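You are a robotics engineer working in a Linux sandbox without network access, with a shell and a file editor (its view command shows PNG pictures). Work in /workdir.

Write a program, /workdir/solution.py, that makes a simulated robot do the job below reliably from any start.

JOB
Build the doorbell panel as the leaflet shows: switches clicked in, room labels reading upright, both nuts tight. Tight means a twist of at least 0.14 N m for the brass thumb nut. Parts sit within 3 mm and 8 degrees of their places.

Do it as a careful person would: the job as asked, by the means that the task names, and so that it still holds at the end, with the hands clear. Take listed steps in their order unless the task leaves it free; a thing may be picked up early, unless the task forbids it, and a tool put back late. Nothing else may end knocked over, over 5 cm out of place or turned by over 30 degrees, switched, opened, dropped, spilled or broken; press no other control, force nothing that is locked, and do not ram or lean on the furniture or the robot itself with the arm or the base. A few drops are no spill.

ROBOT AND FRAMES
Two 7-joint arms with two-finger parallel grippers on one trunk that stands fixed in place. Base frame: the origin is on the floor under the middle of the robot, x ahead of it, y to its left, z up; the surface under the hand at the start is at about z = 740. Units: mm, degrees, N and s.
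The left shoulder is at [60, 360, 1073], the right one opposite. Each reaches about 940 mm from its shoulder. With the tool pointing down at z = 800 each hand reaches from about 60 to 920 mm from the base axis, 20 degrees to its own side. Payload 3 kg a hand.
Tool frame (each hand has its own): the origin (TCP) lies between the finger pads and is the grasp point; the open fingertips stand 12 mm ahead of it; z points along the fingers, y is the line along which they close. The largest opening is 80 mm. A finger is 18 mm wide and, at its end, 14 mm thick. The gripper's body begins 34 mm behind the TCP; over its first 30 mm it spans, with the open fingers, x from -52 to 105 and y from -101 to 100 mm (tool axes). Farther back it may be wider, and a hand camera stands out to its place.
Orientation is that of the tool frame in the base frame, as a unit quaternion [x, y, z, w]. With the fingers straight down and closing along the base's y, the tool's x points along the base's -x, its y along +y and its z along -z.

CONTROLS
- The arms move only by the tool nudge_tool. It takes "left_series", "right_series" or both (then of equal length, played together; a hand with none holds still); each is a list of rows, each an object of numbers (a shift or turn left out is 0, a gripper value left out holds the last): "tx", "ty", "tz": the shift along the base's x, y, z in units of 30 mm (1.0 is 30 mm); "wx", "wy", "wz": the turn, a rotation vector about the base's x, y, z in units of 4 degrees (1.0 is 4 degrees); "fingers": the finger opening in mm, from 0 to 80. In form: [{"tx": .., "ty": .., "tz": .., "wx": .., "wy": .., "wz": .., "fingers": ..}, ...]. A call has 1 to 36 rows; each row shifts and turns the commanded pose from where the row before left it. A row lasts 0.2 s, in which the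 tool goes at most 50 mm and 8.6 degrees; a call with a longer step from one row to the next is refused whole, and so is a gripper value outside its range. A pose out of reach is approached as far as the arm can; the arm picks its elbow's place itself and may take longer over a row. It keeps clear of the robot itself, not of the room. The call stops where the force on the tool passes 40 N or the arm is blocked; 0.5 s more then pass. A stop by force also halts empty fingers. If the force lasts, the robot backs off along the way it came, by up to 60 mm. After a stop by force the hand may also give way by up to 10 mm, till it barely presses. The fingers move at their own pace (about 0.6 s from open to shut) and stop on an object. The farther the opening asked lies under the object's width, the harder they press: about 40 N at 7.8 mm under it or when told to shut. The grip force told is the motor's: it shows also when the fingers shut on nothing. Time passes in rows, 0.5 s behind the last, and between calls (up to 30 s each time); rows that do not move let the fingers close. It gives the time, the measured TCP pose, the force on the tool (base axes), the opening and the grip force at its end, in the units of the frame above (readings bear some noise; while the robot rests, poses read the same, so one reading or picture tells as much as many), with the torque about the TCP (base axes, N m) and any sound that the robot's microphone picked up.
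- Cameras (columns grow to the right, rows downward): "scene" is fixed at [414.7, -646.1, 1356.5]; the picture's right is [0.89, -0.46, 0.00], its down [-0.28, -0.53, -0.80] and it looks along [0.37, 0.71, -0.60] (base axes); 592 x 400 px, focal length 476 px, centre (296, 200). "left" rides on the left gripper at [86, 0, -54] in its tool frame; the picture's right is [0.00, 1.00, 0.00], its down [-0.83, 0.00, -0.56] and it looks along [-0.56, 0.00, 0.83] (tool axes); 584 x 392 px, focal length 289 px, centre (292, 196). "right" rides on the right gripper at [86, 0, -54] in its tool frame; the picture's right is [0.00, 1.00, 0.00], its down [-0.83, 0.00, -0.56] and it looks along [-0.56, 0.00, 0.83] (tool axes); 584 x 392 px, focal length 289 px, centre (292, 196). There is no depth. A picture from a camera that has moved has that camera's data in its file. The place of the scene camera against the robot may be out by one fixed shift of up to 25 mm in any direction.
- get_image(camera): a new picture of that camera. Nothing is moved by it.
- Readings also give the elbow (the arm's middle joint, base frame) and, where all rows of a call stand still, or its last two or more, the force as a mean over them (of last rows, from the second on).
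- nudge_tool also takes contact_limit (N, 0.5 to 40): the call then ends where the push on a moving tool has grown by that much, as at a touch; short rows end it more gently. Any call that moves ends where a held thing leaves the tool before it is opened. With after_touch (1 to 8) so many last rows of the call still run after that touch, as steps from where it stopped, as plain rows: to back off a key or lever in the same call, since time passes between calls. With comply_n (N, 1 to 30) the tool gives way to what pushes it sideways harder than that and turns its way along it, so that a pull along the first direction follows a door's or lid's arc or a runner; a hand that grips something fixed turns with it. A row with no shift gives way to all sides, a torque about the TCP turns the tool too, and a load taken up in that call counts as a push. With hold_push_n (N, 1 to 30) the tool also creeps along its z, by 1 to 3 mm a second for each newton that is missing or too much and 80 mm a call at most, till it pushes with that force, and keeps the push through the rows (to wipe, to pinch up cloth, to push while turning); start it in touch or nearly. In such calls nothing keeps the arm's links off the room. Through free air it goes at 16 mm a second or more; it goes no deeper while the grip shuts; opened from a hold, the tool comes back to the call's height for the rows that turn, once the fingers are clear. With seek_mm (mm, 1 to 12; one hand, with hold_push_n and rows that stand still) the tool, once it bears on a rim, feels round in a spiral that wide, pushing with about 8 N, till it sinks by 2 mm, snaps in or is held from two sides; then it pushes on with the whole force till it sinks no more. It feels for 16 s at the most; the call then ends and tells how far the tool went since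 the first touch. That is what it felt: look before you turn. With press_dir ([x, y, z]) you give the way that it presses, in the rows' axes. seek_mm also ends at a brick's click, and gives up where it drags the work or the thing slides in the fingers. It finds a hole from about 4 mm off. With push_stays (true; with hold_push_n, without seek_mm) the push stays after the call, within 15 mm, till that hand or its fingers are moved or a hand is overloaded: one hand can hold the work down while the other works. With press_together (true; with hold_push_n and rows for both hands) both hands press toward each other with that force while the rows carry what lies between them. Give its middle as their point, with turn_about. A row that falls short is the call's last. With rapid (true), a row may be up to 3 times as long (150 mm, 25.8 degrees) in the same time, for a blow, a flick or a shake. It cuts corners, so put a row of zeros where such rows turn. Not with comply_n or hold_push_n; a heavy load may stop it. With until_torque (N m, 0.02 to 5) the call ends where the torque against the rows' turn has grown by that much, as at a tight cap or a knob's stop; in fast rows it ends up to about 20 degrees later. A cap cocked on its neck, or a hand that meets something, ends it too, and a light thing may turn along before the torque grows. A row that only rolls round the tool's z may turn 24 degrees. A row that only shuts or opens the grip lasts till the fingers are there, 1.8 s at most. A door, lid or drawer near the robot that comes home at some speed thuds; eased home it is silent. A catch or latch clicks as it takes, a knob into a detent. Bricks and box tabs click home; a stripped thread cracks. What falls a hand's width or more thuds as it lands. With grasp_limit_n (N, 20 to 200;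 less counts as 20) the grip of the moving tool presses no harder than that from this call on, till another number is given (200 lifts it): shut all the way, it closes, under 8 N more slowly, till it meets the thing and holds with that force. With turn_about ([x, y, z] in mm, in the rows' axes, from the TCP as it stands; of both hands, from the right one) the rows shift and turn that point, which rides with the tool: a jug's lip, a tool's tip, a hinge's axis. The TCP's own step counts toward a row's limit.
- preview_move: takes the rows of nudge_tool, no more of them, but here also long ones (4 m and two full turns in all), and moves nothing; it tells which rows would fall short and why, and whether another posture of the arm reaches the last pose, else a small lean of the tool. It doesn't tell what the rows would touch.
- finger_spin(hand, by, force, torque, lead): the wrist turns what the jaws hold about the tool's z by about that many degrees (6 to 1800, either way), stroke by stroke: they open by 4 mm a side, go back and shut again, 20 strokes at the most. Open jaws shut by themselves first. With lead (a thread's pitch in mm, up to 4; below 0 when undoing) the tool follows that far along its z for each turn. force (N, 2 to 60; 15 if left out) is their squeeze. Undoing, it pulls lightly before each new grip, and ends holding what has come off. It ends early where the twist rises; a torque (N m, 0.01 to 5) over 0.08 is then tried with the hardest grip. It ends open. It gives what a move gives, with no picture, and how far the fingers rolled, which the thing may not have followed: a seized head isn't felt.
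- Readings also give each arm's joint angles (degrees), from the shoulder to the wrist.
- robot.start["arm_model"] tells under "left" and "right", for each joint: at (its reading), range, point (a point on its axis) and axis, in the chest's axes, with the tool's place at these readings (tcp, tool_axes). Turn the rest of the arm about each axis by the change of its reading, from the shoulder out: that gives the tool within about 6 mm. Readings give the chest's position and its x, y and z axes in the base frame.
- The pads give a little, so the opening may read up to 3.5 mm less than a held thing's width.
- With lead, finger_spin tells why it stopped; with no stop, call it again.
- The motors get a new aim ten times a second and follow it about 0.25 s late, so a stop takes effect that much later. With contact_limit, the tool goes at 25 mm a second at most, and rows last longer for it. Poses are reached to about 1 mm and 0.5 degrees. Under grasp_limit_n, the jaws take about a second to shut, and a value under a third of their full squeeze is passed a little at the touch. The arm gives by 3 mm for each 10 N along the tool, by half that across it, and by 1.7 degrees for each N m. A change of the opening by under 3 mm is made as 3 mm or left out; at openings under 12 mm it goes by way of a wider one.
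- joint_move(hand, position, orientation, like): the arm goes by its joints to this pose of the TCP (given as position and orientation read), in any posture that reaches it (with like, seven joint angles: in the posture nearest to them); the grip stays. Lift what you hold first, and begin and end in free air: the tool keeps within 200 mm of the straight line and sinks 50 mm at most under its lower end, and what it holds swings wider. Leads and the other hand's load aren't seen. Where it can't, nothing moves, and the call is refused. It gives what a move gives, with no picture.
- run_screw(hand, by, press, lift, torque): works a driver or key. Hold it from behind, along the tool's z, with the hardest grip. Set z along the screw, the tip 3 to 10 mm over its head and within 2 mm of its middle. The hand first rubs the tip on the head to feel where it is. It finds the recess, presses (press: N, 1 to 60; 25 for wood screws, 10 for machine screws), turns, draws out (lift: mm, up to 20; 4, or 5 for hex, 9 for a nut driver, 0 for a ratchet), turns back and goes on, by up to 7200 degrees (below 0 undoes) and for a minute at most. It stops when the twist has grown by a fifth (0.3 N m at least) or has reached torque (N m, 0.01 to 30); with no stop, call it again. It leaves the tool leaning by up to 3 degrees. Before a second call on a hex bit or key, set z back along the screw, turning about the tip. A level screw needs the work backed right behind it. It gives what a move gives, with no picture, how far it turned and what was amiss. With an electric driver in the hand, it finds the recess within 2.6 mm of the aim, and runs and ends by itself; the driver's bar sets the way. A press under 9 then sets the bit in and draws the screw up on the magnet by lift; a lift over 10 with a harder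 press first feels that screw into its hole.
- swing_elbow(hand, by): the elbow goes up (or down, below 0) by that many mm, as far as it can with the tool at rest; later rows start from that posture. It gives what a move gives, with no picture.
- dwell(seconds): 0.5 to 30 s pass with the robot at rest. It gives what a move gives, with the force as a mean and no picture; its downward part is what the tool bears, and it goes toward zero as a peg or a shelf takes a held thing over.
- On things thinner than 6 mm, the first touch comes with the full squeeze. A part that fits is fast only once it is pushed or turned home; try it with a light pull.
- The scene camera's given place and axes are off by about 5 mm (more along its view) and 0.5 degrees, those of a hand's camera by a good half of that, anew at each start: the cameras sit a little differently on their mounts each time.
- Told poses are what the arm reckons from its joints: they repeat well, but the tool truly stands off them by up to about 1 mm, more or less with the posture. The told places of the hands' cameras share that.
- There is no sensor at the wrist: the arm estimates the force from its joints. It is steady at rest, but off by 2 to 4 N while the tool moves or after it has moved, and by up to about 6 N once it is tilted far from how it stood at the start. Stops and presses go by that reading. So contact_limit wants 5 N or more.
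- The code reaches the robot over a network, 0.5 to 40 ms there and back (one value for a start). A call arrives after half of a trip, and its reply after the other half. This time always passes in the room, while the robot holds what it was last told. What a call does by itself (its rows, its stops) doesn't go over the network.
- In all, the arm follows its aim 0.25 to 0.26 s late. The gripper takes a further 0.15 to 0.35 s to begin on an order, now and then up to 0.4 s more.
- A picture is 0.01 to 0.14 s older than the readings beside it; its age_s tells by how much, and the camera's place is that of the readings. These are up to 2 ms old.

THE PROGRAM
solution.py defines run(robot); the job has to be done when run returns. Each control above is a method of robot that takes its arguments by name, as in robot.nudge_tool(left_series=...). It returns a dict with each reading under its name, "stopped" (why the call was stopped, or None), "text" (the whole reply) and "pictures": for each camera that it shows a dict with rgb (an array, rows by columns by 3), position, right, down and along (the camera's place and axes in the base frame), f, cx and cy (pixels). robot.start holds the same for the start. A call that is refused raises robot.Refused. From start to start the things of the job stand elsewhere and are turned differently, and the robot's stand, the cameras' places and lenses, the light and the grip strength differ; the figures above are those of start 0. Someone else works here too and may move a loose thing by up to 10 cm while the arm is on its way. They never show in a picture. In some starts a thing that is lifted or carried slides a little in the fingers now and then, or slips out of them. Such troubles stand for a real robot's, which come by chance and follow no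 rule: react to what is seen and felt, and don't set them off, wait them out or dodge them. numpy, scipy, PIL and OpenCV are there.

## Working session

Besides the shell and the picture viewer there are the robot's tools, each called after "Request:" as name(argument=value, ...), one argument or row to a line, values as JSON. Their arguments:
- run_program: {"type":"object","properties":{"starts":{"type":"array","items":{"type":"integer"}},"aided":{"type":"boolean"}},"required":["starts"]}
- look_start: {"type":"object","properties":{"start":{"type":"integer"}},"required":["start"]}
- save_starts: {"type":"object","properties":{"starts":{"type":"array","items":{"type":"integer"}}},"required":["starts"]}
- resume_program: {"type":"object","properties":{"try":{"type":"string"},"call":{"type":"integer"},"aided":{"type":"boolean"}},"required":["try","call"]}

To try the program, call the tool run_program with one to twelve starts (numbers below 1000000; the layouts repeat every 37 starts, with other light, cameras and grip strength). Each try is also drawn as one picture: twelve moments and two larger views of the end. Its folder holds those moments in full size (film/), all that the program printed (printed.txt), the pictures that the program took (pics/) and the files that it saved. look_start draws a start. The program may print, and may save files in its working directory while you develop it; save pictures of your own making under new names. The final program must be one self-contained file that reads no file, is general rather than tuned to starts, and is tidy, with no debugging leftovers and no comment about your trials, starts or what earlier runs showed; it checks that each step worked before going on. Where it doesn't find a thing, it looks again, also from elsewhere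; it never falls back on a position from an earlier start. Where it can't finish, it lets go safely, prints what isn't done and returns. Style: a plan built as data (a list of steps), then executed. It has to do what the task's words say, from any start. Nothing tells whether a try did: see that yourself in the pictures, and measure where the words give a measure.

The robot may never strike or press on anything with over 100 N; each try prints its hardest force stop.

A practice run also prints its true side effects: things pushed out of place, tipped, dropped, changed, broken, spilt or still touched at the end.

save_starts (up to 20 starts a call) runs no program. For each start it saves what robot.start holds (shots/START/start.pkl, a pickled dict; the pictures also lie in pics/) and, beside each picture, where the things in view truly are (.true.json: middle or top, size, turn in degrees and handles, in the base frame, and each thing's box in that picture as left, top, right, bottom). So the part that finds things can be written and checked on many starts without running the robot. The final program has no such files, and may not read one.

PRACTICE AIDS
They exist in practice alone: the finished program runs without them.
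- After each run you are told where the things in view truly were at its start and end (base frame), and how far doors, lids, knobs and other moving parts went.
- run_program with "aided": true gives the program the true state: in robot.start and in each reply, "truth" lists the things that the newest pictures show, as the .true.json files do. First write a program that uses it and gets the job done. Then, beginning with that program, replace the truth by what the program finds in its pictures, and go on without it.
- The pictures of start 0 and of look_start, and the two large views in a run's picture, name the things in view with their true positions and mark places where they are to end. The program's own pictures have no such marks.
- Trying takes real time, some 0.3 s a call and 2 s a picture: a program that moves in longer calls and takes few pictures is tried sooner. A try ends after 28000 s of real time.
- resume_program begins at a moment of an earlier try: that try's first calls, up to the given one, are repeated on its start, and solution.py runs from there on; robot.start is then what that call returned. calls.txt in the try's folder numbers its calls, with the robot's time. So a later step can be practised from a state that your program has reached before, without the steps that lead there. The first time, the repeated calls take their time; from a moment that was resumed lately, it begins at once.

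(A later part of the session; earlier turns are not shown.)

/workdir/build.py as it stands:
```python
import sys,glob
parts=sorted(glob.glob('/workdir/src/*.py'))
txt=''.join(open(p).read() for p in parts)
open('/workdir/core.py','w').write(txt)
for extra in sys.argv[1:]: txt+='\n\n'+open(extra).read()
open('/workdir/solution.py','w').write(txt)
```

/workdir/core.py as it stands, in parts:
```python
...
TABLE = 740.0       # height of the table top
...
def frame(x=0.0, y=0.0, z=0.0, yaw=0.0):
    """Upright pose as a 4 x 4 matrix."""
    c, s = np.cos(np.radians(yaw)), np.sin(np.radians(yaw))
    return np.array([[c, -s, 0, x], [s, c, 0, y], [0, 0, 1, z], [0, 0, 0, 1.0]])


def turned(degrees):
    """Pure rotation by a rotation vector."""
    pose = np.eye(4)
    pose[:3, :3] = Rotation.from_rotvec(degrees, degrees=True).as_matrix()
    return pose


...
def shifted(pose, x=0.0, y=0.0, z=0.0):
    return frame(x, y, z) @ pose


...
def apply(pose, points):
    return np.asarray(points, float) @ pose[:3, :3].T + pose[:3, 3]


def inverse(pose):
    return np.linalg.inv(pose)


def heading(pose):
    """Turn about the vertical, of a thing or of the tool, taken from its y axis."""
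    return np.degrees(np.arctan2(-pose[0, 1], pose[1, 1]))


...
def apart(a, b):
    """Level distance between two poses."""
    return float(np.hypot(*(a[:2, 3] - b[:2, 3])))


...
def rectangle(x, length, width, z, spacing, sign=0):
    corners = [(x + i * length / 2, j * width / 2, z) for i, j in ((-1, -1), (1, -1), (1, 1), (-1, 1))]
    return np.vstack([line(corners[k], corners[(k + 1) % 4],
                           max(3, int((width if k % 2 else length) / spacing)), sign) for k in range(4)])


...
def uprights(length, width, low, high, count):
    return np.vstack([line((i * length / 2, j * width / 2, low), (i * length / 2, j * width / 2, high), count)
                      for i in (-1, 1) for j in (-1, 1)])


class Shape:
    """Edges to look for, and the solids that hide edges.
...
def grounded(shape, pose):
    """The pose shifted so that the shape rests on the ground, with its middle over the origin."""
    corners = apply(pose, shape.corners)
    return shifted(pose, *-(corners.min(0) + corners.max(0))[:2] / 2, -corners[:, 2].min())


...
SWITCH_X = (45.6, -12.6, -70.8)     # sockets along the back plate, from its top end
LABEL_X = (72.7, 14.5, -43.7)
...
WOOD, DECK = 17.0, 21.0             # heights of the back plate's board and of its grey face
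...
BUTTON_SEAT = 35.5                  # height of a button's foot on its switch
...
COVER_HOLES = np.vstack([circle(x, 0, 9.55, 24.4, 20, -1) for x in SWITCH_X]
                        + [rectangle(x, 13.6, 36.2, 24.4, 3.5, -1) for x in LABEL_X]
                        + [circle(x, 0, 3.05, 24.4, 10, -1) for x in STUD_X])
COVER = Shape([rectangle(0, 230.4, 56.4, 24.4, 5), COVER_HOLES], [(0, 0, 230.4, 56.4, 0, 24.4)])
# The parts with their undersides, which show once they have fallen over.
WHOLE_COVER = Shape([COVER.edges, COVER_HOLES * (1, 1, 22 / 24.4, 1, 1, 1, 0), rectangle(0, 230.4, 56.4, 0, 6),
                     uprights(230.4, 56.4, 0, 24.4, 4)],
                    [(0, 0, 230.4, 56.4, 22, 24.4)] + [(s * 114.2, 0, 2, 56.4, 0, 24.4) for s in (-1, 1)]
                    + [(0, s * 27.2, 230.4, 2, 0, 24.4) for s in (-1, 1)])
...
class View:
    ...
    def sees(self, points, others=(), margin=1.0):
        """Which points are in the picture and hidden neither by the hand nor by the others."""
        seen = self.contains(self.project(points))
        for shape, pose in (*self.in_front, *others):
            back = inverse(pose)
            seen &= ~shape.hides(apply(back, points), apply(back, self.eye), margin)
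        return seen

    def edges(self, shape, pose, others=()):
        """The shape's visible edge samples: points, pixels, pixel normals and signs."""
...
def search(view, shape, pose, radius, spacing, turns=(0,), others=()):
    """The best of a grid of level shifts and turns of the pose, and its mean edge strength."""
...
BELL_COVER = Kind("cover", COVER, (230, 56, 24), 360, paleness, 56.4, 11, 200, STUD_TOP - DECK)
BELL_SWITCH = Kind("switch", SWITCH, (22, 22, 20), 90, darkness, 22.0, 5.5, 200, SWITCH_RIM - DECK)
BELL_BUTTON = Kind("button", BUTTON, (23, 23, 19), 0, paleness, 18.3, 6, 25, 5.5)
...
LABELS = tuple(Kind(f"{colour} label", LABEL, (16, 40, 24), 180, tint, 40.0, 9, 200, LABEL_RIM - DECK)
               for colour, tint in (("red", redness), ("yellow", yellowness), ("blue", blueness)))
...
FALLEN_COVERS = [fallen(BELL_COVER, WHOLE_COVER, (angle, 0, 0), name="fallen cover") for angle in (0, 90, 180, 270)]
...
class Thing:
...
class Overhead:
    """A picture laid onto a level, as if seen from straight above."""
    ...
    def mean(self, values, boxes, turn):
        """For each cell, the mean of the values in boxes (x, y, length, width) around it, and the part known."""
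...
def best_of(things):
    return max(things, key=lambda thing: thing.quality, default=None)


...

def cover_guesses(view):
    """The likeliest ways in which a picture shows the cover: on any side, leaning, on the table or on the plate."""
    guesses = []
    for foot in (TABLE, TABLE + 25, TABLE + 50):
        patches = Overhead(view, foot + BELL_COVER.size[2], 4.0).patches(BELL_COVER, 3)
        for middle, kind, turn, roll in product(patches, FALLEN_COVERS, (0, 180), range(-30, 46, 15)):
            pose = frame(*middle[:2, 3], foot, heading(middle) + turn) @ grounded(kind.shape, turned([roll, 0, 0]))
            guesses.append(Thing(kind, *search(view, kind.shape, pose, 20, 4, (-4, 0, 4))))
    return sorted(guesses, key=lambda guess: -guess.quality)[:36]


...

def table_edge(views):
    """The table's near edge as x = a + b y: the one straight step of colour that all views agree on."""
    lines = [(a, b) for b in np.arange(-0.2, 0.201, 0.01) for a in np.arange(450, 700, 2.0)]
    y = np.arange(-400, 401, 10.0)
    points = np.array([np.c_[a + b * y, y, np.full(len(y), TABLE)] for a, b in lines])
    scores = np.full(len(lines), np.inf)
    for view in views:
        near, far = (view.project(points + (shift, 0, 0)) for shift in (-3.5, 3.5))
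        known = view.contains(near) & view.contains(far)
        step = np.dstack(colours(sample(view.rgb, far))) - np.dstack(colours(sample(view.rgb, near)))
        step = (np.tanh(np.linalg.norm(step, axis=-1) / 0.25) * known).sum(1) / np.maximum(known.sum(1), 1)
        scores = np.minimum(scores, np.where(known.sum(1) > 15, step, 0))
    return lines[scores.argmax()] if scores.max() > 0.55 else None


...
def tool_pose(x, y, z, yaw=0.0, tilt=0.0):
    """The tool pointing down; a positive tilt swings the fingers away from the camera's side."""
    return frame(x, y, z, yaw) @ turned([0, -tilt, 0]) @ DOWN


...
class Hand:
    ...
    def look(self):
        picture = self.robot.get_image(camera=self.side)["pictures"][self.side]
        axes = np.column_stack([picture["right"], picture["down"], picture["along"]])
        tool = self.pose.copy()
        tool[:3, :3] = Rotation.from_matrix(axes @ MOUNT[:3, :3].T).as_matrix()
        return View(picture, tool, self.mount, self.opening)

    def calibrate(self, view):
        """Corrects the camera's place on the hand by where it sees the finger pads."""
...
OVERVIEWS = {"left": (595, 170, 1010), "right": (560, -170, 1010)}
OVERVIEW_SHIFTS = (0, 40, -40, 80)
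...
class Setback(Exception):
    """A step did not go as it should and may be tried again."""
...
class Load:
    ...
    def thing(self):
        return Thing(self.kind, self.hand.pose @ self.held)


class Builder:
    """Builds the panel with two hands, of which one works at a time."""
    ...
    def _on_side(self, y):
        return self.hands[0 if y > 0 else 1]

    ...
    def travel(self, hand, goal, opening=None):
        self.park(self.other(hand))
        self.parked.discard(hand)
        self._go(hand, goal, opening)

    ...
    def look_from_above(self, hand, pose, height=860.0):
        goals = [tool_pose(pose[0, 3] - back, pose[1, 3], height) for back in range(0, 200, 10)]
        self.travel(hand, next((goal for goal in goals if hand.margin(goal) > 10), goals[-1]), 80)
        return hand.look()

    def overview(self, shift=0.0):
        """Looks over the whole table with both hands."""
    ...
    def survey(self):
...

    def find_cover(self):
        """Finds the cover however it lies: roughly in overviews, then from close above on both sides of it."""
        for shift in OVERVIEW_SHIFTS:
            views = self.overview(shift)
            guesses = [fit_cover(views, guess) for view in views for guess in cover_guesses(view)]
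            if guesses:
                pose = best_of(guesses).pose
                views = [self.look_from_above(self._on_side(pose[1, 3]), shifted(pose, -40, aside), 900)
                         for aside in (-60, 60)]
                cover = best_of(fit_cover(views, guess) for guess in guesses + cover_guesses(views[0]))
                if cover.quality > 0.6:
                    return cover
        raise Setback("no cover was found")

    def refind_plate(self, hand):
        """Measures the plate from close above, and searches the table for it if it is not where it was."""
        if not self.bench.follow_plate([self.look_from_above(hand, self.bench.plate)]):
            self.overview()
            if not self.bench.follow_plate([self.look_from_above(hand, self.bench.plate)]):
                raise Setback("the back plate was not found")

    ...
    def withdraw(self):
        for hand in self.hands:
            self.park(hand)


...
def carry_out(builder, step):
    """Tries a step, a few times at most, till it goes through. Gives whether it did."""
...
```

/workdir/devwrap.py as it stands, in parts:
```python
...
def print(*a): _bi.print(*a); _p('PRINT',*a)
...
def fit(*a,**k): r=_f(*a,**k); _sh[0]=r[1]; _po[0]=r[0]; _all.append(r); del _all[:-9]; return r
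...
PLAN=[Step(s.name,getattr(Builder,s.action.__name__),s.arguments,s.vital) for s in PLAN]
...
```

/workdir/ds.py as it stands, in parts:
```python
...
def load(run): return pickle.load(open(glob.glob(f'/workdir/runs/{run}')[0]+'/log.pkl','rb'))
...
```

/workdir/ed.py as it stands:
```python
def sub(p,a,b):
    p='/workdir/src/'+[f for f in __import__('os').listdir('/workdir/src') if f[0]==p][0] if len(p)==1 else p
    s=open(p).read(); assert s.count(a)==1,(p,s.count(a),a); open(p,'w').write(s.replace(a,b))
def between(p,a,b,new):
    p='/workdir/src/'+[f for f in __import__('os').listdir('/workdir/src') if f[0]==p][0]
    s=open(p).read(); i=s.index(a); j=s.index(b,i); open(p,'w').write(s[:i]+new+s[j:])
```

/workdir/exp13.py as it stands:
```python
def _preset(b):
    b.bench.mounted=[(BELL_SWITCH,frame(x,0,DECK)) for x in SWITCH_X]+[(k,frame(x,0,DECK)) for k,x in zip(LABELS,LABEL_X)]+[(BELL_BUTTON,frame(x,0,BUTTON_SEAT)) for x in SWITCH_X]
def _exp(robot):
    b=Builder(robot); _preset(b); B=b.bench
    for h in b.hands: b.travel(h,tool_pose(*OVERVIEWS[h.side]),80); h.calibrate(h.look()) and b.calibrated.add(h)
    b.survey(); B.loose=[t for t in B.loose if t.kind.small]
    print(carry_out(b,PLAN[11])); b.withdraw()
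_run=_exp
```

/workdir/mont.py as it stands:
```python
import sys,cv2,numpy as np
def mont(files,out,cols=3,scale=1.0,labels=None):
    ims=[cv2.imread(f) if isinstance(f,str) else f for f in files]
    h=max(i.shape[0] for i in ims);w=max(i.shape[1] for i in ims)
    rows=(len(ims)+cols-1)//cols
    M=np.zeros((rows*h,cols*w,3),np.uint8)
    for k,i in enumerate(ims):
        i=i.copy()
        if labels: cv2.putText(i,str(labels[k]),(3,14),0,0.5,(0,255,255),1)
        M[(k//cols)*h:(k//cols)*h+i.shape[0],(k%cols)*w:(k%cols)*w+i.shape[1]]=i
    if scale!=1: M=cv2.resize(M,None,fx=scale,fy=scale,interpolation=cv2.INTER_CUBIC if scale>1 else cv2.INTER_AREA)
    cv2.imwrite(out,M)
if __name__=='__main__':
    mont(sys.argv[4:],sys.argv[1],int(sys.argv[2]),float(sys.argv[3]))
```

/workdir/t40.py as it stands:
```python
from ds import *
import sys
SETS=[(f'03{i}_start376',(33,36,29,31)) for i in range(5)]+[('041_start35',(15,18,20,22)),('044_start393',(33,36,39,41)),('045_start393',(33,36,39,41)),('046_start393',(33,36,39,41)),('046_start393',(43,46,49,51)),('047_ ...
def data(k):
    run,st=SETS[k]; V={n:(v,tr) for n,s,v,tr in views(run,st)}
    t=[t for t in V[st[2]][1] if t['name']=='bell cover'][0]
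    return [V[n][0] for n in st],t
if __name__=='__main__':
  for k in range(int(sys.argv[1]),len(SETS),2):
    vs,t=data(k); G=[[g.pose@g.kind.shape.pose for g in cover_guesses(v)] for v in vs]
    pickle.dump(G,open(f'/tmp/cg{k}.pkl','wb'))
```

```bash
cd /workdir && cat > /tmp/e.py <<'E'
from ed import *
sub('a','''WHOLE_COVER = Shape([COVER.edges, COVER_HOLES * (1, 1, 22 / 24.4, 1, 1, 1, 0), rectangle(0, 230.4, 56.4, 0, 6),
                     uprights(230.4, 56.4, 0, 24.4, 4)],''','''WHOLE_COVER = Shape([COVER.edges * (1, 1, 1, 1, 1, 1, 0), COVER_HOLES * (1, 1, 22 / 24.4, 1, 1, 1, 0),
                     rectangle(0, 230.4, 56.4, 0, 6), uprights(230.4, 56.4, 0, 24.4, 4)],''')
between('c','def cover_guesses','def table_edge','''def cover_guesses(view, back):
    """The likeliest ways in which a picture shows the cover before x = back: on any side, leaning, high or low."""
    guesses = []
    for foot in (TABLE, TABLE + 25, TABLE + 50):
        patches = Overhead(view, foot + BELL_COVER.size[2], 4.0).patches(BELL_COVER, 4)
        for middle, kind, turn, roll in product(patches, FALLEN_COVERS, (0, 180), range(-30, 46, 15)):
            if middle[0, 3] < back:
                pose = frame(*middle[:2, 3], foot, heading(middle) + turn) @ grounded(kind.shape, turned([roll, 0, 0]))
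                guesses.append(Thing(kind, *search(view, kind.shape, pose, 20, 4, (-4, 0, 4))))
    return sorted(guesses, key=lambda guess: -guess.quality)[:36]


def fit_cover(views, guess):
    """The fallen cover drawn freely onto the pictures. A picture that shows too little of it counts against it."""
    start = guess.pose @ guess.kind.shape.pose
    pose, share = fit(views, WHOLE_COVER, start, (20, 20, 20, 20, 10, 10), (), (8, 6, 4, 3, 2, 1.5, 1.5))
    strength = np.mean([search(view, WHOLE_COVER, pose, 0, 1.0)[1]
                        * (view.sees(apply(pose, WHOLE_COVER.edges[:, :3])).mean() > 0.3) for view in views])
    return max((Thing(kind, pose @ inverse(kind.shape.pose), share * strength) for kind in FALLEN_COVERS),
               key=lambda thing: thing.pose[2, 2])


''')
between('g','    def find_cover','    def refind_plate','''    def find_cover(self):
        """Finds the cover however it lies: roughly in overviews, then from close above on both sides of it."""
        back = self.bench.back
        for shift in OVERVIEW_SHIFTS:
            guesses = [fit_cover([view], guess) for view in self.overview(shift) for guess in cover_guesses(view, back)]
            if guesses:
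                pose = best_of(guesses).pose
                views = [self.look_from_above(self._on_side(pose[1, 3]), shifted(pose, -40, aside), 900)
                         for aside in (-60, 60)]
                guesses += [guess for view in views for guess in cover_guesses(view, back)]
                cover = best_of(fit_cover(views, guess) for guess in guesses)
                if cover.quality > 0.5:
                    return cover
        raise Setback("no cover was found")

''')
E
PYTHONPATH=/workdir python3 /tmp/e.py; python3 build.py devwrap.py exp13.py
cat > t42.py <<'E'
from t40 import *
import time
for k in range(int(sys.argv[1]),len(SETS),2):
    vs,t=data(k); t0=time.process_time()
    g=[fit_cover([v],x) for v in vs[:2] for x in cover_guesses(v,880)]; a=best_of(g)
    g+=[x for v in vs[2:] for x in cover_guesses(v,880)]
    c=best_of(fit_cover(vs[2:],x) for x in g); p=c.pose@c.kind.shape.pose
    print(SETS[k],t['centre'],t['tilt'],t['yaw']+90,'| rough',np.round(a.pose[:2,3]),round(a.quality,2),'|',np.round(apply(p,[0,0,12.2])),round(np.degrees(np.arccos(p[2,2]))),round(np.degrees(np.arctan2(p[1,0],p[0,0]))),round(c.quality,2),round(time.process_time()-t0),flush=True)
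E
(timeout 550 python3 t42.py 0 > o1 & timeout 550 python3 t42.py 1 > o2; wait); cat o1 o2; tail -n1 runs/047_start393/calls.txt; head -n 215 runs/047_start393/calls.txt | tail -n 12
```

```text
('030_start376', (33, 36, 29, 31)) [654.0, -165.0, 762.0] 167 185.0 | rough [ 655. -167.] 0.91 | [ 654. -165.  762.] 167 5 0.96 36
('032_start376', (33, 36, 29, 31)) [653.0, -119.0, 762.0] 24 5.0 | rough [ 654. -119.] 0.87 | [928.  -3. 778.] 154 106 0.8 39
('034_start376', (33, 36, 29, 31)) [655.0, -132.0, 758.0] 13 7.0 | rough [ 655. -135.] 0.92 | [ 655. -133.  758.] 13 7 0.92 39
('044_start393', (33, 36, 39, 41)) [659.0, -75.0, 759.0] 165 10.0 | rough [660. -79.] 0.79 | [659. -75. 760.] 165 -170 0.8 44
('046_start393', (33, 36, 39, 41)) [657.0, -63.0, 752.0] 0 187.0 | rough [634. -83.] 0.78 | [656. -62. 753.] 0 -173 0.58 46
('047_start393', (41, 44, 46, 48)) [658.0, 2.0, 786.0] 44 187.0 | rough [662. -12.] 0.87 | [658.   2. 786.] 44 -173 0.61 45
('047_start393', (156, 159, 161, 163)) [658.0, 2.0, 786.0] 44 187.0 | rough [660. -14.] 0.84 | [897. -54. 791.] 154 -75 0.66 46
('031_start376', (33, 36, 29, 31)) [659.0, -158.0, 761.0] 167 188.0 | rough [ 660. -160.] 0.85 | [ 659. -158.  761.] 166 9 0.93 38
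('033_start376', (33, 36, 29, 31)) [653.0, -129.0, 758.0] 13 5.0 | rough [ 654. -132.] 0.92 | [ 653. -129.  758.] 14 5 0.91 39
('041_start35', (15, 18, 20, 22)) [656.0, -99.0, 760.0] 163 -4.0 | rough [ 656. -102.] 0.87 | [656. -99. 760.] 163 175 0.71 42
('045_start393', (33, 36, 39, 41)) [658.0, -82.0, 760.0] 162 9.0 | rough [659. -87.] 0.79 | [658. -82. 761.] 163 -170 0.79 45
('046_start393', (43, 46, 49, 51)) [657.0, -63.0, 752.0] 0 187.0 | rough [635.  33.] 0.79 | [656. -62. 754.] 0 -173 0.58 48
('047_start393', (50, 53, 56, 58)) [658.0, 2.0, 786.0] 44 187.0 | rough [672.  -8.] 0.79 | [658.   2. 787.] 44 -173 0.63 49
431 1618.0 s nudge_tool
204 371.4 s get_image
205 373.9 s nudge_tool
206 376.5 s nudge_tool
207 376.5 s get_image
208 386.2 s nudge_tool
209 389.9 s nudge_tool
210 389.9 s get_image
211 393.0 s nudge_tool
212 393.1 s get_image
213 395.6 s nudge_tool
214 398.2 s nudge_tool
215 398.2 s get_image
```

```bash
cd /workdir && cat > /tmp/e.py <<'E'
from ed import *
between('c','def cover_guesses','def fit_cover','''def cover_guesses(view, is_likely):
    """The best ways in which a picture may show the cover at a likely place: on any side, leaning, high or low."""
    guesses = []
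    for foot in (TABLE, TABLE + 25, TABLE + 50):
        patches = filter(is_likely, Overhead(view, foot + BELL_COVER.size[2], 4.0).patches(BELL_COVER, 4))
        for middle, kind, turn, roll in product(patches, FALLEN_COVERS, (0, 180), range(-30, 46, 15)):
            pose = frame(*middle[:2, 3], foot, heading(middle) + turn) @ grounded(kind.shape, turned([roll, 0, 0]))
            guesses.append(Thing(kind, *search(view, kind.shape, pose, 20, 4, (-4, 0, 4))))
    return sorted(guesses, key=lambda guess: -guess.quality)[:36]


''')
between('g','    def find_cover','    def refind_plate','''    def find_cover(self):
        """Finds the cover however it lies: roughly in overviews, then from close above on both sides of it."""
        def is_likely(pose):
            return pose[0, 3] < self.bench.back - 60

        for shift in OVERVIEW_SHIFTS:
            guesses = [fit_cover([view], guess) for view in self.overview(shift)
                       for guess in cover_guesses(view, is_likely)]
            rough = best_of(guess for guess in guesses if is_likely(guess.pose))
            if rough:
                views = [self.look_from_above(self._on_side(rough.pose[1, 3]), shifted(rough.pose, -40, aside), 900)
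                         for aside in (-60, 60)]
                guesses += [guess for view in views for guess in cover_guesses(view, is_likely)]
                fits = [fit_cover(views, guess) for guess in guesses if apart(guess.pose, rough.pose) < 130]
                cover = best_of(thing for thing in fits if is_likely(thing.pose))
                if cover and cover.quality > 0.5:
                    return cover
        raise Setback("no cover was found")

''')
E
PYTHONPATH=/workdir python3 /tmp/e.py; python3 build.py devwrap.py exp13.py; grep -h "bell back plate middle" -r /dev/null; python3 - <<'E'
import json,glob,numpy as np
B=[]
for f in sorted(glob.glob('/workdir/shots/*/pics/000_scene.true.json')):
    d=json.load(open(f)); d=d['things'] if isinstance(d,dict) and 'things' in d else d
    if len(B)==0: print(str(d)[:600])
    B.append(f)
print(len(B))
E
```

```text
[{'name': 'bell back plate', 'centre': [721.0, -75.0, 768.0], 'size': [110.0, 256.0, 55.0], 'yaw': -92.0, 'tilt': 0, 'foot_top_z': [740.0, 795.0], 'box': [232, 216, 382, 300]}, {'name': 'bell button', 'centre': [649.0, 283.0, 749.0], 'size': [23.0, 23.0, 19.0], 'yaw': -17.0, 'tilt': 0, 'foot_top_z': [740.0, 759.0], 'box': [201, 164, 211, 176]}, {'name': 'red room label', 'centre': [731.0, -215.0, 756.0], 'size': [40.0, 16.0, 24.0], 'yaw': -83.0, 'tilt': 0, 'foot_top_z': [744.0, 768.0], 'box': [343, 289, 366, 316]}, {'name': 'bell button', 'centre': [764.0, 124.0, 753.0], 'size': [23.0, 23.0, 1
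46
```

Request:
resume_program(
  try="047_start393",
  call=204,
  aided=true,
)

```text
start 393: the program crashed; ended at 427 s after 28 calls; force stops 0; side effects: none; picture: runs/048_start393/film.png
truly, at the start (base frame, mm): bell back plate middle [731.0, 37.0, 768.0], turned 96.0 degrees; bell button middle [676.0, 404.0, 749.0], turned -134.0 degrees; red room label middle [703.0, -139.0, 756.0], turned -81.0 degrees; bell button middle [745.0, 270.0, 753.0], turned 90.0 degrees; yellow room label middle [634.0, -150.0, 756.0], turned -81.0 degrees; bell button middle [745.0, 212.0, 753.0], turned 90.0 degrees; blue room label middle [772.0, -129.0, 756.0], turned -81.0 degrees; bell cover middle [716.0, -224.0, 756.0], turned -81.0 degrees; bell switch middle [767.0, 441.0, 750.0], turned 148.0 degrees; bell switch middle [670.0, 270.0, 754.0], turned -90.0 degrees; bell switch middle [670.0, 212.0, 754.0], turned -90.0 degrees; brass thumb nut middle [820.0, 310.0, 752.0], turned 90.0 degrees; brass thumb nut middle [820.0, 230.0, 752.0], turned 90.0 degrees; teal cover tray middle [711.0, -189.0, 746.0], turned -81.0 degrees; teal switch tray middle [745.0, 270.0, 746.0], turned -90.0 degrees
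truly, at the end (base frame, mm): bell back plate middle [645.0, 27.0, 768.0], turned 96.0 degrees; bell button middle [714.0, 35.0, 785.0], turned 172.0 degrees; red room label middle [573.0, 19.0, 773.0], turned 96.0 degrees; bell button middle [657.0, 29.0, 785.0], turned 96.0 degrees; yellow room label middle [630.0, 26.0, 773.0], turned 96.0 degrees; bell button middle [599.0, 22.0, 785.0], turned 52.0 degrees; blue room label middle [688.0, 32.0, 773.0], turned 96.0 degrees; bell cover middle [658.0, 2.0, 786.0], turned 97.0 degrees; bell switch middle [715.0, 35.0, 771.0], turned -174.0 degrees; bell switch middle [657.0, 29.0, 771.0], turned -84.0 degrees; bell switch middle [599.0, 22.0, 771.0], turned -83.0 degrees; brass thumb nut middle [820.0, 310.0, 752.0], turned 90.0 degrees; brass thumb nut middle [820.0, 230.0, 752.0], turned 90.0 degrees; teal cover tray middle [711.0, -189.0, 746.0], turned -81.0 degrees; teal switch tray middle [745.0, 270.0, 746.0], turned -90.0 degrees
Traceback (most recent call last):
  File "solution.py", line 1898, in run
    try: _run(r)
         ~~~~^^^
  File "solution.py", line 1909, in _exp
    b.survey(); B.loose=[t for t in B.loose if t.kind.small]
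    ~~~~~~~~^^
  File "solution.py", line 1841, in g
    try: r=f(*a,**k)
           ~^^^^^^^^
  File "solution.py", line 1315, in survey
    raise Setback("the back plate or the table's edge was not found")
<run_path>.Setback: the back plate or the table's edge was not found
```

```bash
cd /workdir && cat > exp13.py <<'E'
def _preset(b):
    b.bench.mounted=[(BELL_SWITCH,frame(x,0,DECK)) for x in SWITCH_X]+[(k,frame(x,0,DECK)) for k,x in zip(LABELS,LABEL_X)]+[(BELL_BUTTON,frame(x,0,BUTTON_SEAT)) for x in SWITCH_X]
def _exp(robot):
    b=Builder(robot); _preset(b); B=b.bench
    for h in b.hands: b.travel(h,tool_pose(*OVERVIEWS[h.side]),80); h.calibrate(h.look()) and b.calibrated.add(h)
    t=[t for l in robot.log if l[0]=='get_image' for t in l[2]['truth'] if t['name']=='bell back plate'][-1]
    B.plate=frame(*t['centre'][:2],TABLE,t['yaw']+90)
    b.survey(); B.loose=[t for t in B.loose if t.kind.small]
    print(carry_out(b,PLAN[11])); b.withdraw()
_run=_exp
E
python3 build.py devwrap.py exp13.py
```

```text
(no output)
```

Request:
resume_program(
  try="047_start393",
  call=204,
  aided=true,
)

```text
start 393: the program ran to its end; ended at 501 s after 53 calls; force stops 0; side effects: none; picture: runs/049_start393/film.png
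truly, at the start (base frame, mm): bell back plate middle [731.0, 37.0, 768.0], turned 96.0 degrees; bell button middle [676.0, 404.0, 749.0], turned -134.0 degrees; red room label middle [703.0, -139.0, 756.0], turned -81.0 degrees; bell button middle [745.0, 270.0, 753.0], turned 90.0 degrees; yellow room label middle [634.0, -150.0, 756.0], turned -81.0 degrees; bell button middle [745.0, 212.0, 753.0], turned 90.0 degrees; blue room label middle [772.0, -129.0, 756.0], turned -81.0 degrees; bell cover middle [716.0, -224.0, 756.0], turned -81.0 degrees; bell switch middle [767.0, 441.0, 750.0], turned 148.0 degrees; bell switch middle [670.0, 270.0, 754.0], turned -90.0 degrees; bell switch middle [670.0, 212.0, 754.0], turned -90.0 degrees; brass thumb nut middle [820.0, 310.0, 752.0], turned 90.0 degrees; brass thumb nut middle [820.0, 230.0, 752.0], turned 90.0 degrees; teal cover tray middle [711.0, -189.0, 746.0], turned -81.0 degrees; teal switch tray middle [745.0, 270.0, 746.0], turned -90.0 degrees
truly, at the end (base frame, mm): bell back plate middle [645.0, 27.0, 768.0], turned 96.0 degrees; bell button middle [714.0, 35.0, 785.0], turned 172.0 degrees; red room label middle [573.0, 19.0, 773.0], turned 96.0 degrees; bell button middle [657.0, 29.0, 785.0], turned 96.0 degrees; yellow room label middle [630.0, 26.0, 773.0], turned 96.0 degrees; bell button middle [599.0, 22.0, 785.0], turned 52.0 degrees; blue room label middle [688.0, 32.0, 773.0], turned 96.0 degrees; bell cover middle [645.0, 27.0, 773.0], turned 97.0 degrees; bell switch middle [715.0, 35.0, 771.0], turned -174.0 degrees; bell switch middle [657.0, 29.0, 771.0], turned -84.0 degrees; bell switch middle [599.0, 22.0, 771.0], turned -83.0 degrees; brass thumb nut middle [820.0, 310.0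, 752.0], turned 90.0 degrees; brass thumb nut middle [820.0, 230.0, 752.0], turned 90.0 degrees; teal switch tray middle [745.0, 270.0, 746.0], turned -90.0 degrees; teal cover tray middle [711.0, -189.0, 746.0], turned -81.0 degrees
True
```

```bash
cd /workdir && python3 build.py devwrap.py exp14.py; cat /tmp/ctr
```

```text
4
```

Request:
resume_program(
  try="029_start380",
  call=174,
  aided=true,
)

```text
start 380: the program ran to its end; ended at 454 s after 72 calls; force stops 0; side effects: none; picture: runs/050_start380/film.png
truly, at the start (base frame, mm): bell back plate middle [781.0, -56.0, 768.0], turned -88.0 degrees; bell button middle [685.0, 229.0, 753.0], turned 119.0 degrees; red room label middle [707.0, -239.0, 756.0], turned -75.0 degrees; bell button middle [745.0, 170.0, 753.0], turned 90.0 degrees; yellow room label middle [639.0, -257.0, 756.0], turned -75.0 degrees; bell button middle [745.0, 112.0, 753.0], turned 90.0 degrees; blue room label middle [774.0, -220.0, 756.0], turned -75.0 degrees; bell cover middle [730.0, -321.0, 756.0], turned -75.0 degrees; bell switch middle [755.0, 338.0, 750.0], turned 26.0 degrees; bell switch middle [670.0, 170.0, 754.0], turned -90.0 degrees; bell switch middle [670.0, 112.0, 754.0], turned -90.0 degrees; brass thumb nut middle [820.0, 210.0, 752.0], turned 90.0 degrees; brass thumb nut middle [820.0, 130.0, 752.0], turned 90.0 degrees; teal cover tray middle [720.0, -287.0, 746.0], turned -75.0 degrees; teal switch tray middle [745.0, 170.0, 746.0], turned -90.0 degrees
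truly, at the end (base frame, mm): bell back plate middle [655.0, -62.0, 768.0], turned -88.0 degrees; bell button middle [585.0, -65.0, 785.0], turned 61.0 degrees; red room label middle [728.0, -59.0, 773.0], turned -88.0 degrees; bell button middle [643.0, -62.0, 785.0], turned 92.0 degrees; yellow room label middle [670.0, -62.0, 773.0], turned -88.0 degrees; bell button middle [700.0, -60.0, 785.0], turned 47.0 degrees; blue room label middle [612.0, -64.0, 773.0], turned -88.0 degrees; bell cover middle [655.0, -62.0, 773.0], turned -88.0 degrees; bell switch middle [585.0, -65.0, 771.0], turned 2.0 degrees; bell switch middle [643.0, -63.0, 771.0], turned -88.0 degrees; bell switch middle [701.0, -60.0, 771.0], turned -88.0 degrees; brass thumb nut middle [820.0, 210.0, 752.0], turned 90.0 degrees; brass thumb nut middle [820.0, 130.0, 752.0], turned 90.0 degrees; teal cover tray middle [720.0, -287.0, 746.0], turned -75.0 degrees; teal switch tray middle [745.0, 170.0, 746.0], turned -90.0 degrees
the cover slipped out of the fingers
75 0 [{'name': 'bell cover', 'centre': [666.0, -158.0, 758.0], 'size': [56.0, 230.0, 24.0], 'yaw': -81.0, 'tilt': 12, 'foot_top_z': [740.0, 777.0]}] (655.25 -60.25 740.00 1.90 0.00)
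True
```

Request:
resume_program(
  try="029_start380",
  call=174,
  aided=true,
)

```text
start 380: the program ran to its end; ended at 489 s after 80 calls; force stops 0; side effects: none; picture: runs/051_start380/film.png
truly, at the start (base frame, mm): bell back plate middle [781.0, -56.0, 768.0], turned -88.0 degrees; bell button middle [685.0, 229.0, 753.0], turned 119.0 degrees; red room label middle [707.0, -239.0, 756.0], turned -75.0 degrees; bell button middle [745.0, 170.0, 753.0], turned 90.0 degrees; yellow room label middle [639.0, -257.0, 756.0], turned -75.0 degrees; bell button middle [745.0, 112.0, 753.0], turned 90.0 degrees; blue room label middle [774.0, -220.0, 756.0], turned -75.0 degrees; bell cover middle [730.0, -321.0, 756.0], turned -75.0 degrees; bell switch middle [755.0, 338.0, 750.0], turned 26.0 degrees; bell switch middle [670.0, 170.0, 754.0], turned -90.0 degrees; bell switch middle [670.0, 112.0, 754.0], turned -90.0 degrees; brass thumb nut middle [820.0, 210.0, 752.0], turned 90.0 degrees; brass thumb nut middle [820.0, 130.0, 752.0], turned 90.0 degrees; teal cover tray middle [720.0, -287.0, 746.0], turned -75.0 degrees; teal switch tray middle [745.0, 170.0, 746.0], turned -90.0 degrees
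truly, at the end (base frame, mm): bell back plate middle [655.0, -62.0, 768.0], turned -88.0 degrees; red room label middle [728.0, -60.0, 773.0], turned -88.0 degrees; bell button middle [643.0, -62.0, 785.0], turned 92.0 degrees; yellow room label middle [670.0, -62.0, 773.0], turned -88.0 degrees; bell button middle [700.0, -61.0, 785.0], turned 47.0 degrees; blue room label middle [612.0, -64.0, 773.0], turned -88.0 degrees; bell cover middle [655.0, -62.0, 773.0], turned -88.0 degrees; bell switch middle [585.0, -65.0, 771.0], turned 2.0 degrees; bell switch middle [643.0, -63.0, 771.0], turned -88.0 degrees; bell switch middle [701.0, -61.0, 771.0], turned -88.0 degrees; brass thumb nut middle [820.0, 210.0, 752.0], turned 90.0 degrees; brass thumb nut middle [820.0, 130.0, 752.0], turned 90.0 degrees; teal cover tray middle [720.0, -287.0, 746.0], turned -75.0 degrees; teal switch tray middle [745.0, 170.0, 746.0], turned -90.0 degrees
the cover slipped out of the fingers
-25 0 [{'name': 'bell cover', 'centre': [654.0, -72.0, 782.0], 'size': [56.0, 230.0, 24.0], 'yaw': -88.0, 'tilt': 22, 'foot_top_z': [761.0, 804.0]}] (655.51 -60.34 740.00 1.90 0.00)
True
```

Request:
resume_program(
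  try="029_start380",
  call=174,
  aided=true,
)

```text
start 380: the program ran to its end; ended at 454 s after 73 calls; force stops 0; side effects: none; picture: runs/052_start380/film.png
truly, at the start (base frame, mm): bell back plate middle [781.0, -56.0, 768.0], turned -88.0 degrees; bell button middle [685.0, 229.0, 753.0], turned 119.0 degrees; red room label middle [707.0, -239.0, 756.0], turned -75.0 degrees; bell button middle [745.0, 170.0, 753.0], turned 90.0 degrees; yellow room label middle [639.0, -257.0, 756.0], turned -75.0 degrees; bell button middle [745.0, 112.0, 753.0], turned 90.0 degrees; blue room label middle [774.0, -220.0, 756.0], turned -75.0 degrees; bell cover middle [730.0, -321.0, 756.0], turned -75.0 degrees; bell switch middle [755.0, 338.0, 750.0], turned 26.0 degrees; bell switch middle [670.0, 170.0, 754.0], turned -90.0 degrees; bell switch middle [670.0, 112.0, 754.0], turned -90.0 degrees; brass thumb nut middle [820.0, 210.0, 752.0], turned 90.0 degrees; brass thumb nut middle [820.0, 130.0, 752.0], turned 90.0 degrees; teal cover tray middle [720.0, -287.0, 746.0], turned -75.0 degrees; teal switch tray middle [745.0, 170.0, 746.0], turned -90.0 degrees
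truly, at the end (base frame, mm): bell back plate middle [655.0, -62.0, 768.0], turned -88.0 degrees; bell button middle [585.0, -65.0, 785.0], turned 61.0 degrees; red room label middle [728.0, -59.0, 773.0], turned -88.0 degrees; bell button middle [643.0, -62.0, 785.0], turned 92.0 degrees; yellow room label middle [670.0, -62.0, 773.0], turned -88.0 degrees; bell button middle [701.0, -60.0, 785.0], turned 47.0 degrees; blue room label middle [612.0, -64.0, 773.0], turned -88.0 degrees; bell cover middle [656.0, -62.0, 773.0], turned -87.0 degrees; bell switch middle [585.0, -65.0, 771.0], turned 2.0 degrees; bell switch middle [643.0, -62.0, 771.0], turned -88.0 degrees; bell switch middle [701.0, -60.0, 771.0], turned -88.0 degrees; brass thumb nut middle [820.0, 210.0, 752.0], turned 90.0 degrees; brass thumb nut middle [820.0, 130.0, 752.0], turned 90.0 degrees; teal cover tray middle [720.0, -287.0, 746.0], turned -75.0 degrees; teal switch tray middle [745.0, 170.0, 746.0], turned -90.0 degrees
the cover slipped out of the fingers
22 -20 [{'name': 'bell cover', 'centre': [639.0, -135.0, 763.0], 'size': [56.0, 230.0, 24.0], 'yaw': -87.0, 'tilt': 20, 'foot_top_z': [740.0, 786.0]}] (655.33 -60.32 740.00 1.90 0.00)
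True
```

Request:
resume_program(
  try="029_start380",
  call=174,
  aided=true,
)

```text
start 380: the program ran to its end; ended at 454 s after 76 calls; force stops 0; side effects: none; picture: runs/053_start380/film.png
truly, at the start (base frame, mm): bell back plate middle [781.0, -56.0, 768.0], turned -88.0 degrees; bell button middle [685.0, 229.0, 753.0], turned 119.0 degrees; red room label middle [707.0, -239.0, 756.0], turned -75.0 degrees; bell button middle [745.0, 170.0, 753.0], turned 90.0 degrees; yellow room label middle [639.0, -257.0, 756.0], turned -75.0 degrees; bell button middle [745.0, 112.0, 753.0], turned 90.0 degrees; blue room label middle [774.0, -220.0, 756.0], turned -75.0 degrees; bell cover middle [730.0, -321.0, 756.0], turned -75.0 degrees; bell switch middle [755.0, 338.0, 750.0], turned 26.0 degrees; bell switch middle [670.0, 170.0, 754.0], turned -90.0 degrees; bell switch middle [670.0, 112.0, 754.0], turned -90.0 degrees; brass thumb nut middle [820.0, 210.0, 752.0], turned 90.0 degrees; brass thumb nut middle [820.0, 130.0, 752.0], turned 90.0 degrees; teal cover tray middle [720.0, -287.0, 746.0], turned -75.0 degrees; teal switch tray middle [745.0, 170.0, 746.0], turned -90.0 degrees
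truly, at the end (base frame, mm): bell back plate middle [655.0, -62.0, 768.0], turned -88.0 degrees; bell button middle [585.0, -65.0, 785.0], turned 61.0 degrees; red room label middle [728.0, -59.0, 773.0], turned -88.0 degrees; bell button middle [643.0, -62.0, 785.0], turned 92.0 degrees; yellow room label middle [670.0, -61.0, 773.0], turned -88.0 degrees; bell button middle [700.0, -60.0, 785.0], turned 47.0 degrees; blue room label middle [612.0, -64.0, 773.0], turned -88.0 degrees; bell cover middle [655.0, -62.0, 773.0], turned -88.0 degrees; bell switch middle [585.0, -65.0, 771.0], turned 2.0 degrees; bell switch middle [643.0, -63.0, 771.0], turned -88.0 degrees; bell switch middle [701.0, -60.0, 771.0], turned -88.0 degrees; brass thumb nut middle [820.0, 210.0, 752.0], turned 90.0 degrees; brass thumb nut middle [820.0, 130.0, 752.0], turned 90.0 degrees; teal cover tray middle [720.0, -287.0, 746.0], turned -75.0 degrees; teal switch tray middle [745.0, 170.0, 746.0], turned -90.0 degrees
the cover slipped out of the fingers
3 0 [{'name': 'bell cover', 'centre': [659.0, -136.0, 763.0], 'size': [56.0, 230.0, 24.0], 'yaw': -90.0, 'tilt': 27, 'foot_top_z': [740.0, 787.0]}] (655.51 -60.33 740.00 1.88 0.00)
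True
```

View /workdir/runs/051_start380/film.png

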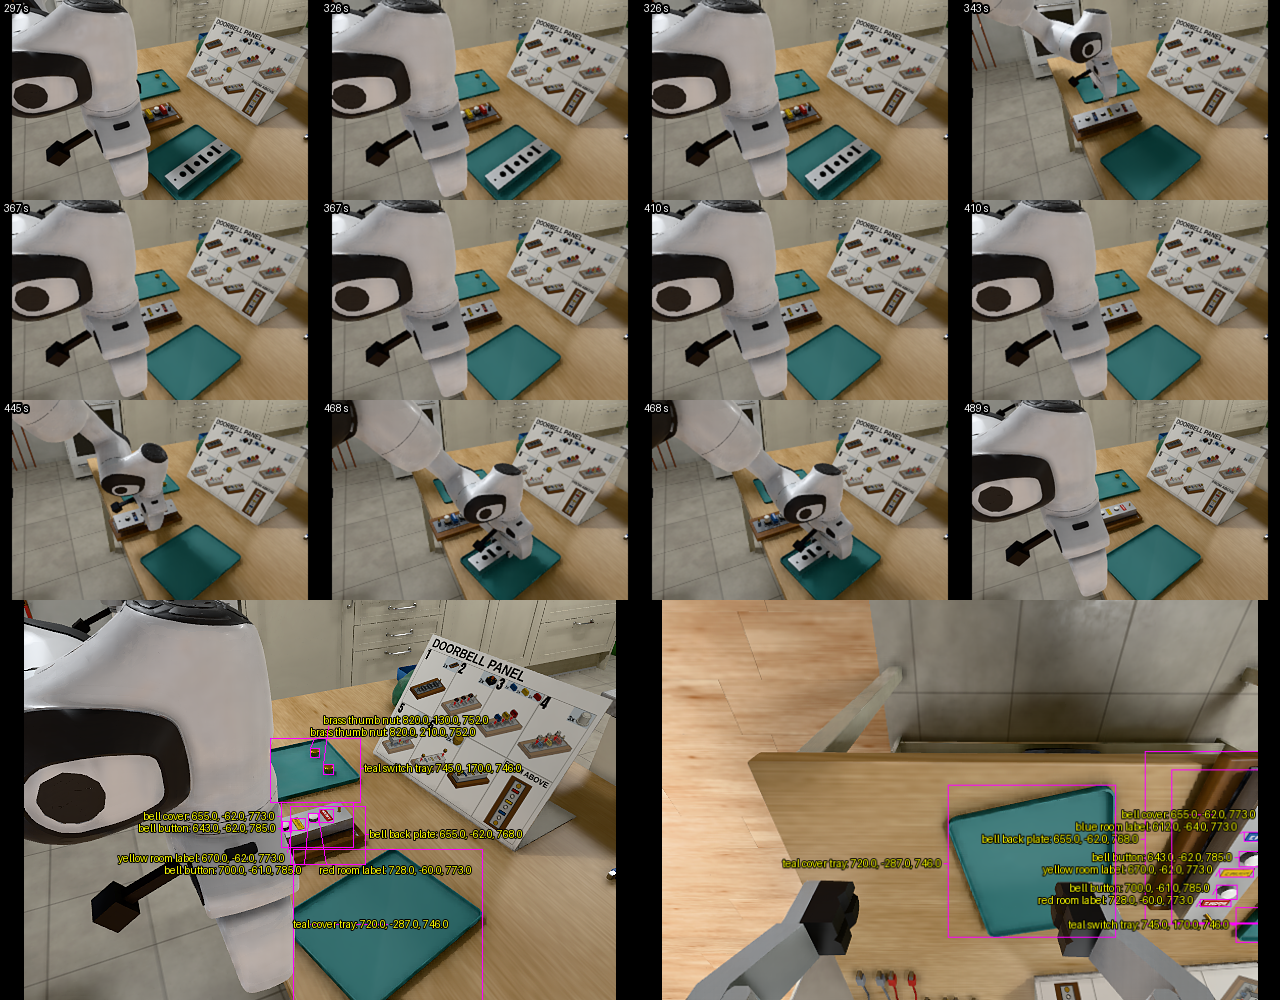

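```bash
cd /workdir && sed -n '/retrieve_cover/,$p' runs/051_start380/trace.txt | grep -v "notice" | cut -c1-200 | head -90
```

```text
> retrieve_cover
> find_cover
> overview 0
   #40 t372.5 nudge r [559.6, -170.9, 1009.4] F[1.4, 1.6, -0.6] w79.9 g0.0  
   #41 look
   #42 t375.1 nudge r [479.1, -400.1, 980.0] F[0.3, -0.1, -0.7] w79.9 g0.1  
   #43 t377.7 nudge l [594.7, 169.7, 1010.4] F[1.0, 0.9, -1.5] w79.9 g0.0  
   #44 look
< overview  [View, View]
   #45 t410.1 nudge l [479.3, 400.3, 980.3] F[1.5, -0.1, -0.3] w79.9 g0.0  
   #46 t412.6 nudge r [590.2, -169.4, 900.0] F[1.1, -0.9, -0.6] w79.9 g0.0  
   #47 look
   #48 t414.4 nudge r [589.7, -50.0, 899.9] F[0.2, -1.2, -0.6] w79.9 g0.0  
   #49 look
< find_cover  fallen cover(653.55 -66.17 772.20 1.81 21.94)
   #50 t444.8 nudge r [634.6, -87.6, 821.8] F[0.6, 0.6, -0.1] w76.0 g0.0  
   #51 t446.9 nudge r [633.5, -76.0, 793.8] F[1.1, -1.5, 0.8] w76.0 g0.0 {'contact_limit': 8} 
   #52 t448.7 nudge r [633.4, -76.0, 793.6] F[1.0, -1.9, 0.8] w55.8 g40.0 {'grasp_limit_n': 200} 
   #53 t450.9 nudge r [633.0, -76.2, 843.2] F[1.8, -0.7, -3.9] w55.8 g40.3  
> unload
> set_down (688.23 -251.65 767.40 15.32 0.00)
   #54 t453.8 nudge r [687.4, -252.1, 845.6] F[-1.0, -1.0, -2.3] w55.8 g39.9  
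   #55 t455.7 nudge r [687.5, -252.2, 773.6] F[0.8, -0.7, -1.2] w55.8 g40.1  
   #56 t457.2 nudge r [687.5, -252.2, 767.7] F[1.2, -0.6, 2.1] w55.8 g40.3 {'contact_limit': 5} 
   #57 t458.6 nudge r [687.3, -252.0, 765.6] F[1.0, -0.5, 1.1] w68.8 g0.2  
   #58 t459.7 nudge r [687.5, -252.2, 814.3] F[0.7, -1.6, -0.6] w68.8 g0.0  
     choose cover(706.77 -246.92 744.00 15.17 0.00) right(706.77 -246.92 767.00 15.17 0.00) o78 c0.5
   #59 t460.7 nudge r [687.5, -252.0, 835.1] F[0.2, -0.1, -0.4] w68.8 g0.1  
   #60 t461.8 nudge r [706.6, -246.4, 817.4] F[0.2, -2.0, 1.1] w79.9 g0.1  
   #61 look
     choose cover(707.64 -246.21 744.30 15.34 0.00) right(707.64 -246.21 767.30 15.34 0.00) o78 c0.5
> grasp cover(707.64 -246.21 744.30 15.34 0.00) right(707.64 -246.21 767.30 15.34 0.00) o78 c0.5
   #62 t464.5 nudge r [707.7, -246.8, 791.6] F[0.6, -0.6, 0.5] w79.9 g0.1  
   #63 look
> lower right (707.61 -246.46 767.30 15.34 0.00)
   #64 t466.4 nudge r [707.9, -246.6, 767.1] F[-0.3, 0.2, 0.7] w79.9 g0.0 {'contact_limit': 8} 
   #65 t468.4 nudge r [707.9, -246.6, 767.2] F[0.2, -0.8, 0.7] w55.8 g39.2 {'grasp_limit_n': 200} 
< grasp  True
     grasp q0.98 sh0.99 (707.61 -246.46 744.35 15.36 0.00) held(0.27 0.00 22.85 0.00 0.26)
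> align (0.00 0.00 21.00 -0.00 0.00)
   #66 t470.2 nudge r [707.6, -246.3, 826.4] F[0.6, -0.6, -2.7] w55.8 g40.2  
   #67 t472.4 nudge r [657.7, -120.5, 826.0] F[0.9, -2.0, -2.5] w55.8 g40.0  
   #68 t473.3 nudge r [657.8, -120.8, 824.4] F[1.3, -1.9, -2.0] w55.8 g39.5  
   #69 look
   #70 t475.5 nudge r [653.9, -0.4, 826.0] F[1.2, -2.0, -1.2] w55.8 g40.2  
   #71 t476.4 nudge r [654.2, -0.7, 824.2] F[0.1, -2.2, -1.9] w55.8 g40.1  
   #72 look
     inspect_load q0.98 sh0.89 (654.06 -0.60 801.53 2.07 0.22) held(0.25 0.16 22.67 -0.00 0.26)
     plate (655.08 -61.68 741.04 1.72 0.00) q0.65 sh0.79
   #73 t478.4 nudge r [655.5, -62.3, 825.4] F[0.6, -0.4, -1.5] w55.8 g40.3  
   #74 t479.3 nudge r [655.3, -62.2, 823.2] F[0.9, -1.3, -1.7] w55.8 g40.2  
< align  (655.30 -61.73 784.72 1.72 0.26)
   #75 t482.6 nudge r [655.0, -62.0, 785.1] F[1.0, 0.0, -0.9] w55.8 g40.6 {'contact_limit': 6} 
   #76 t483.8 nudge r [655.4, -62.0, 785.4] F[0.3, -1.0, -1.2] w68.8 g0.1  
   #77 t484.9 nudge r [655.1, -62.2, 833.6] F[0.5, -0.3, -0.1] w68.8 g0.1  
   #78 look
     plate (654.70 -61.77 740.45 1.75 0.00) q0.80 sh0.94
     sits q0.80 sh0.90 (654.25 -61.76 761.67 1.75 0.00) rel(-0.45 0.02 21.22 -0.00 0.00)
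PRINT True
> withdraw
   #79 t486.1 nudge r [655.1, -62.3, 834.6] F[0.5, 0.6, -0.5] w68.8 g0.1  
   #80 t489.5 nudge r [480.0, -399.8, 979.4] F[1.2, -0.3, -1.4] w68.8 g0.0  
```

```bash
cd /workdir && python3 - <<'E'
from ds import *
log=load('051_start380')
tr=[l for l in log if l[0]=='get_image'][-1][2]['truth']
print([(t['name'],t['centre'],t['tilt']) for t in tr if 'button' in t['name']])
E
cat sm.py ov.py
```

```text
[('bell button', [585.0, -65.0, 785.0], 0), ('bell button', [643.0, -62.0, 785.0], 0), ('bell button', [700.0, -61.0, 785.0], 0)]
# sm.py RUNGLOB : short summary of traces
import sys,glob,re
for d in sorted(glob.glob('runs/'+sys.argv[1])):
    L=open(d+'/trace.txt').read().split('\n'); print('==',d,[l for l in L if l.startswith('   #')][-1][:22])
    out=[]
    for l in L:
        if l.startswith('> mount'): out.append('\n '+l.split()[2][:3])
        elif l.startswith('> tighten'): out.append('\n tig')
        elif l.startswith('> set_down'): out.append('relay')
        elif 'twist' in l and l.startswith('     twist'): out.append(l.split()[1].replace('0.','.'))
        elif 'hold_push_n' in l: out.append(('p' if 'comply' in l else 'rub')+re.search(r"hold_push_n': (\d+)",l).group(1)+('!' if 'snap' in l else ''))
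        elif 'heard' in l: out.append('['+l[l.index('heard'):][:30]+']')
        elif 'left the tool' in l: out.append('SLIP')
        elif 'stopped' in l and 'contact_limit' not in l: out.append('STOP'+l.split()[0])
        elif l.startswith('     inspect_load'): m=re.search(r'sh(\S+).*held\((\S+) (\S+) (\S+) (\S+)',l); d=(float(m[2])-g[0],float(m[4])-g[1]); out.append(f'in{m[1]}({d[0]:.1f},{d[1]:.1f})' if float(m[1])<.7 or max(map(abs,d))>1.4 else 'i')
        elif l.startswith('     grasp'): m=re.search(r'held\((\S+) (\S+) (\S+)',l); g=m and (float(m[1]),float(m[3])); out+=['gone']*(not m)
        elif l.startswith('     plate'): q=float(re.search(r'q(\S+)',l)[1]); out+=[f'P{q}']*(q<.42)
        elif l.startswith('     sits'): q=float(re.search(r'sh(\S+)',l)[1]); out+=[f's{q}']*(q<.75)
        elif l.startswith('PRINT') or 'RAISED' in l and 'Miss' in l or 'REFUSED' in l or 'Error' in l: out.append('<<'+l[:110]+'>>')
    print(' '.join(out).replace('\n ',' | '))
# ov.py RUNGLOB : true turn of each nut past its seat
from ds import *
import re,glob,sys
for d in sorted(glob.glob('runs/'+sys.argv[1])):
    log=pickle.load(open(d+'/log.pkl','rb')); L=open(d+'/trace.txt').read().split('\n')
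    g=[max(o.get(s+'_grip_force',0) for n,k,o in log if not isinstance(o,str)) for s in('left','right')]
    out=f'{d} grip {g} '; n=0; inside=False
    for i,l in enumerate(L):
        m=re.match(r'   #(\d+) ',l)
        if m: n=int(m[1])
        if l.startswith('> tighten'): inside=True; side='?'; ys=[]; tw=[]; xy=None
        if inside and xy is None and l.startswith(('> hand_for','> lower')): xy=np.array(re.search(r'\((.*?)\)',l)[1].split(),float)[:2]
        if inside and l.startswith('< hand_for'): side=l.split()[2]
        if inside and m and 'look' in l: ys.append(n)
        if inside and l.startswith('     twist'): tw.append(float(l.split()[1]))
        if inside and (l.startswith('> mount') or l.startswith('> put_') or l.startswith('> recover') or l.startswith('> withdraw')):
            inside=False; r=[]
            for k in ys[:2]*(xy is not None):
                tr=log[k][2].get('truth') or []
                pl=[t for t in tr if 'plate' in t['name']]
                r+=[(t['yaw']-pl[0]['yaw'],t['foot_top_z'][0]-pl[0]['foot_top_z'][0]) for t in tr if 'nut' in t['name'] and np.hypot(*(t['centre'][:2]-xy))<8]
            if len(r)==2: out+=f'\n    {side} z{r[0][1]}->{r[1][1]} over {(r[0][0]-r[1][0])%360:.0f} twists {tw}'
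    print(out)
```

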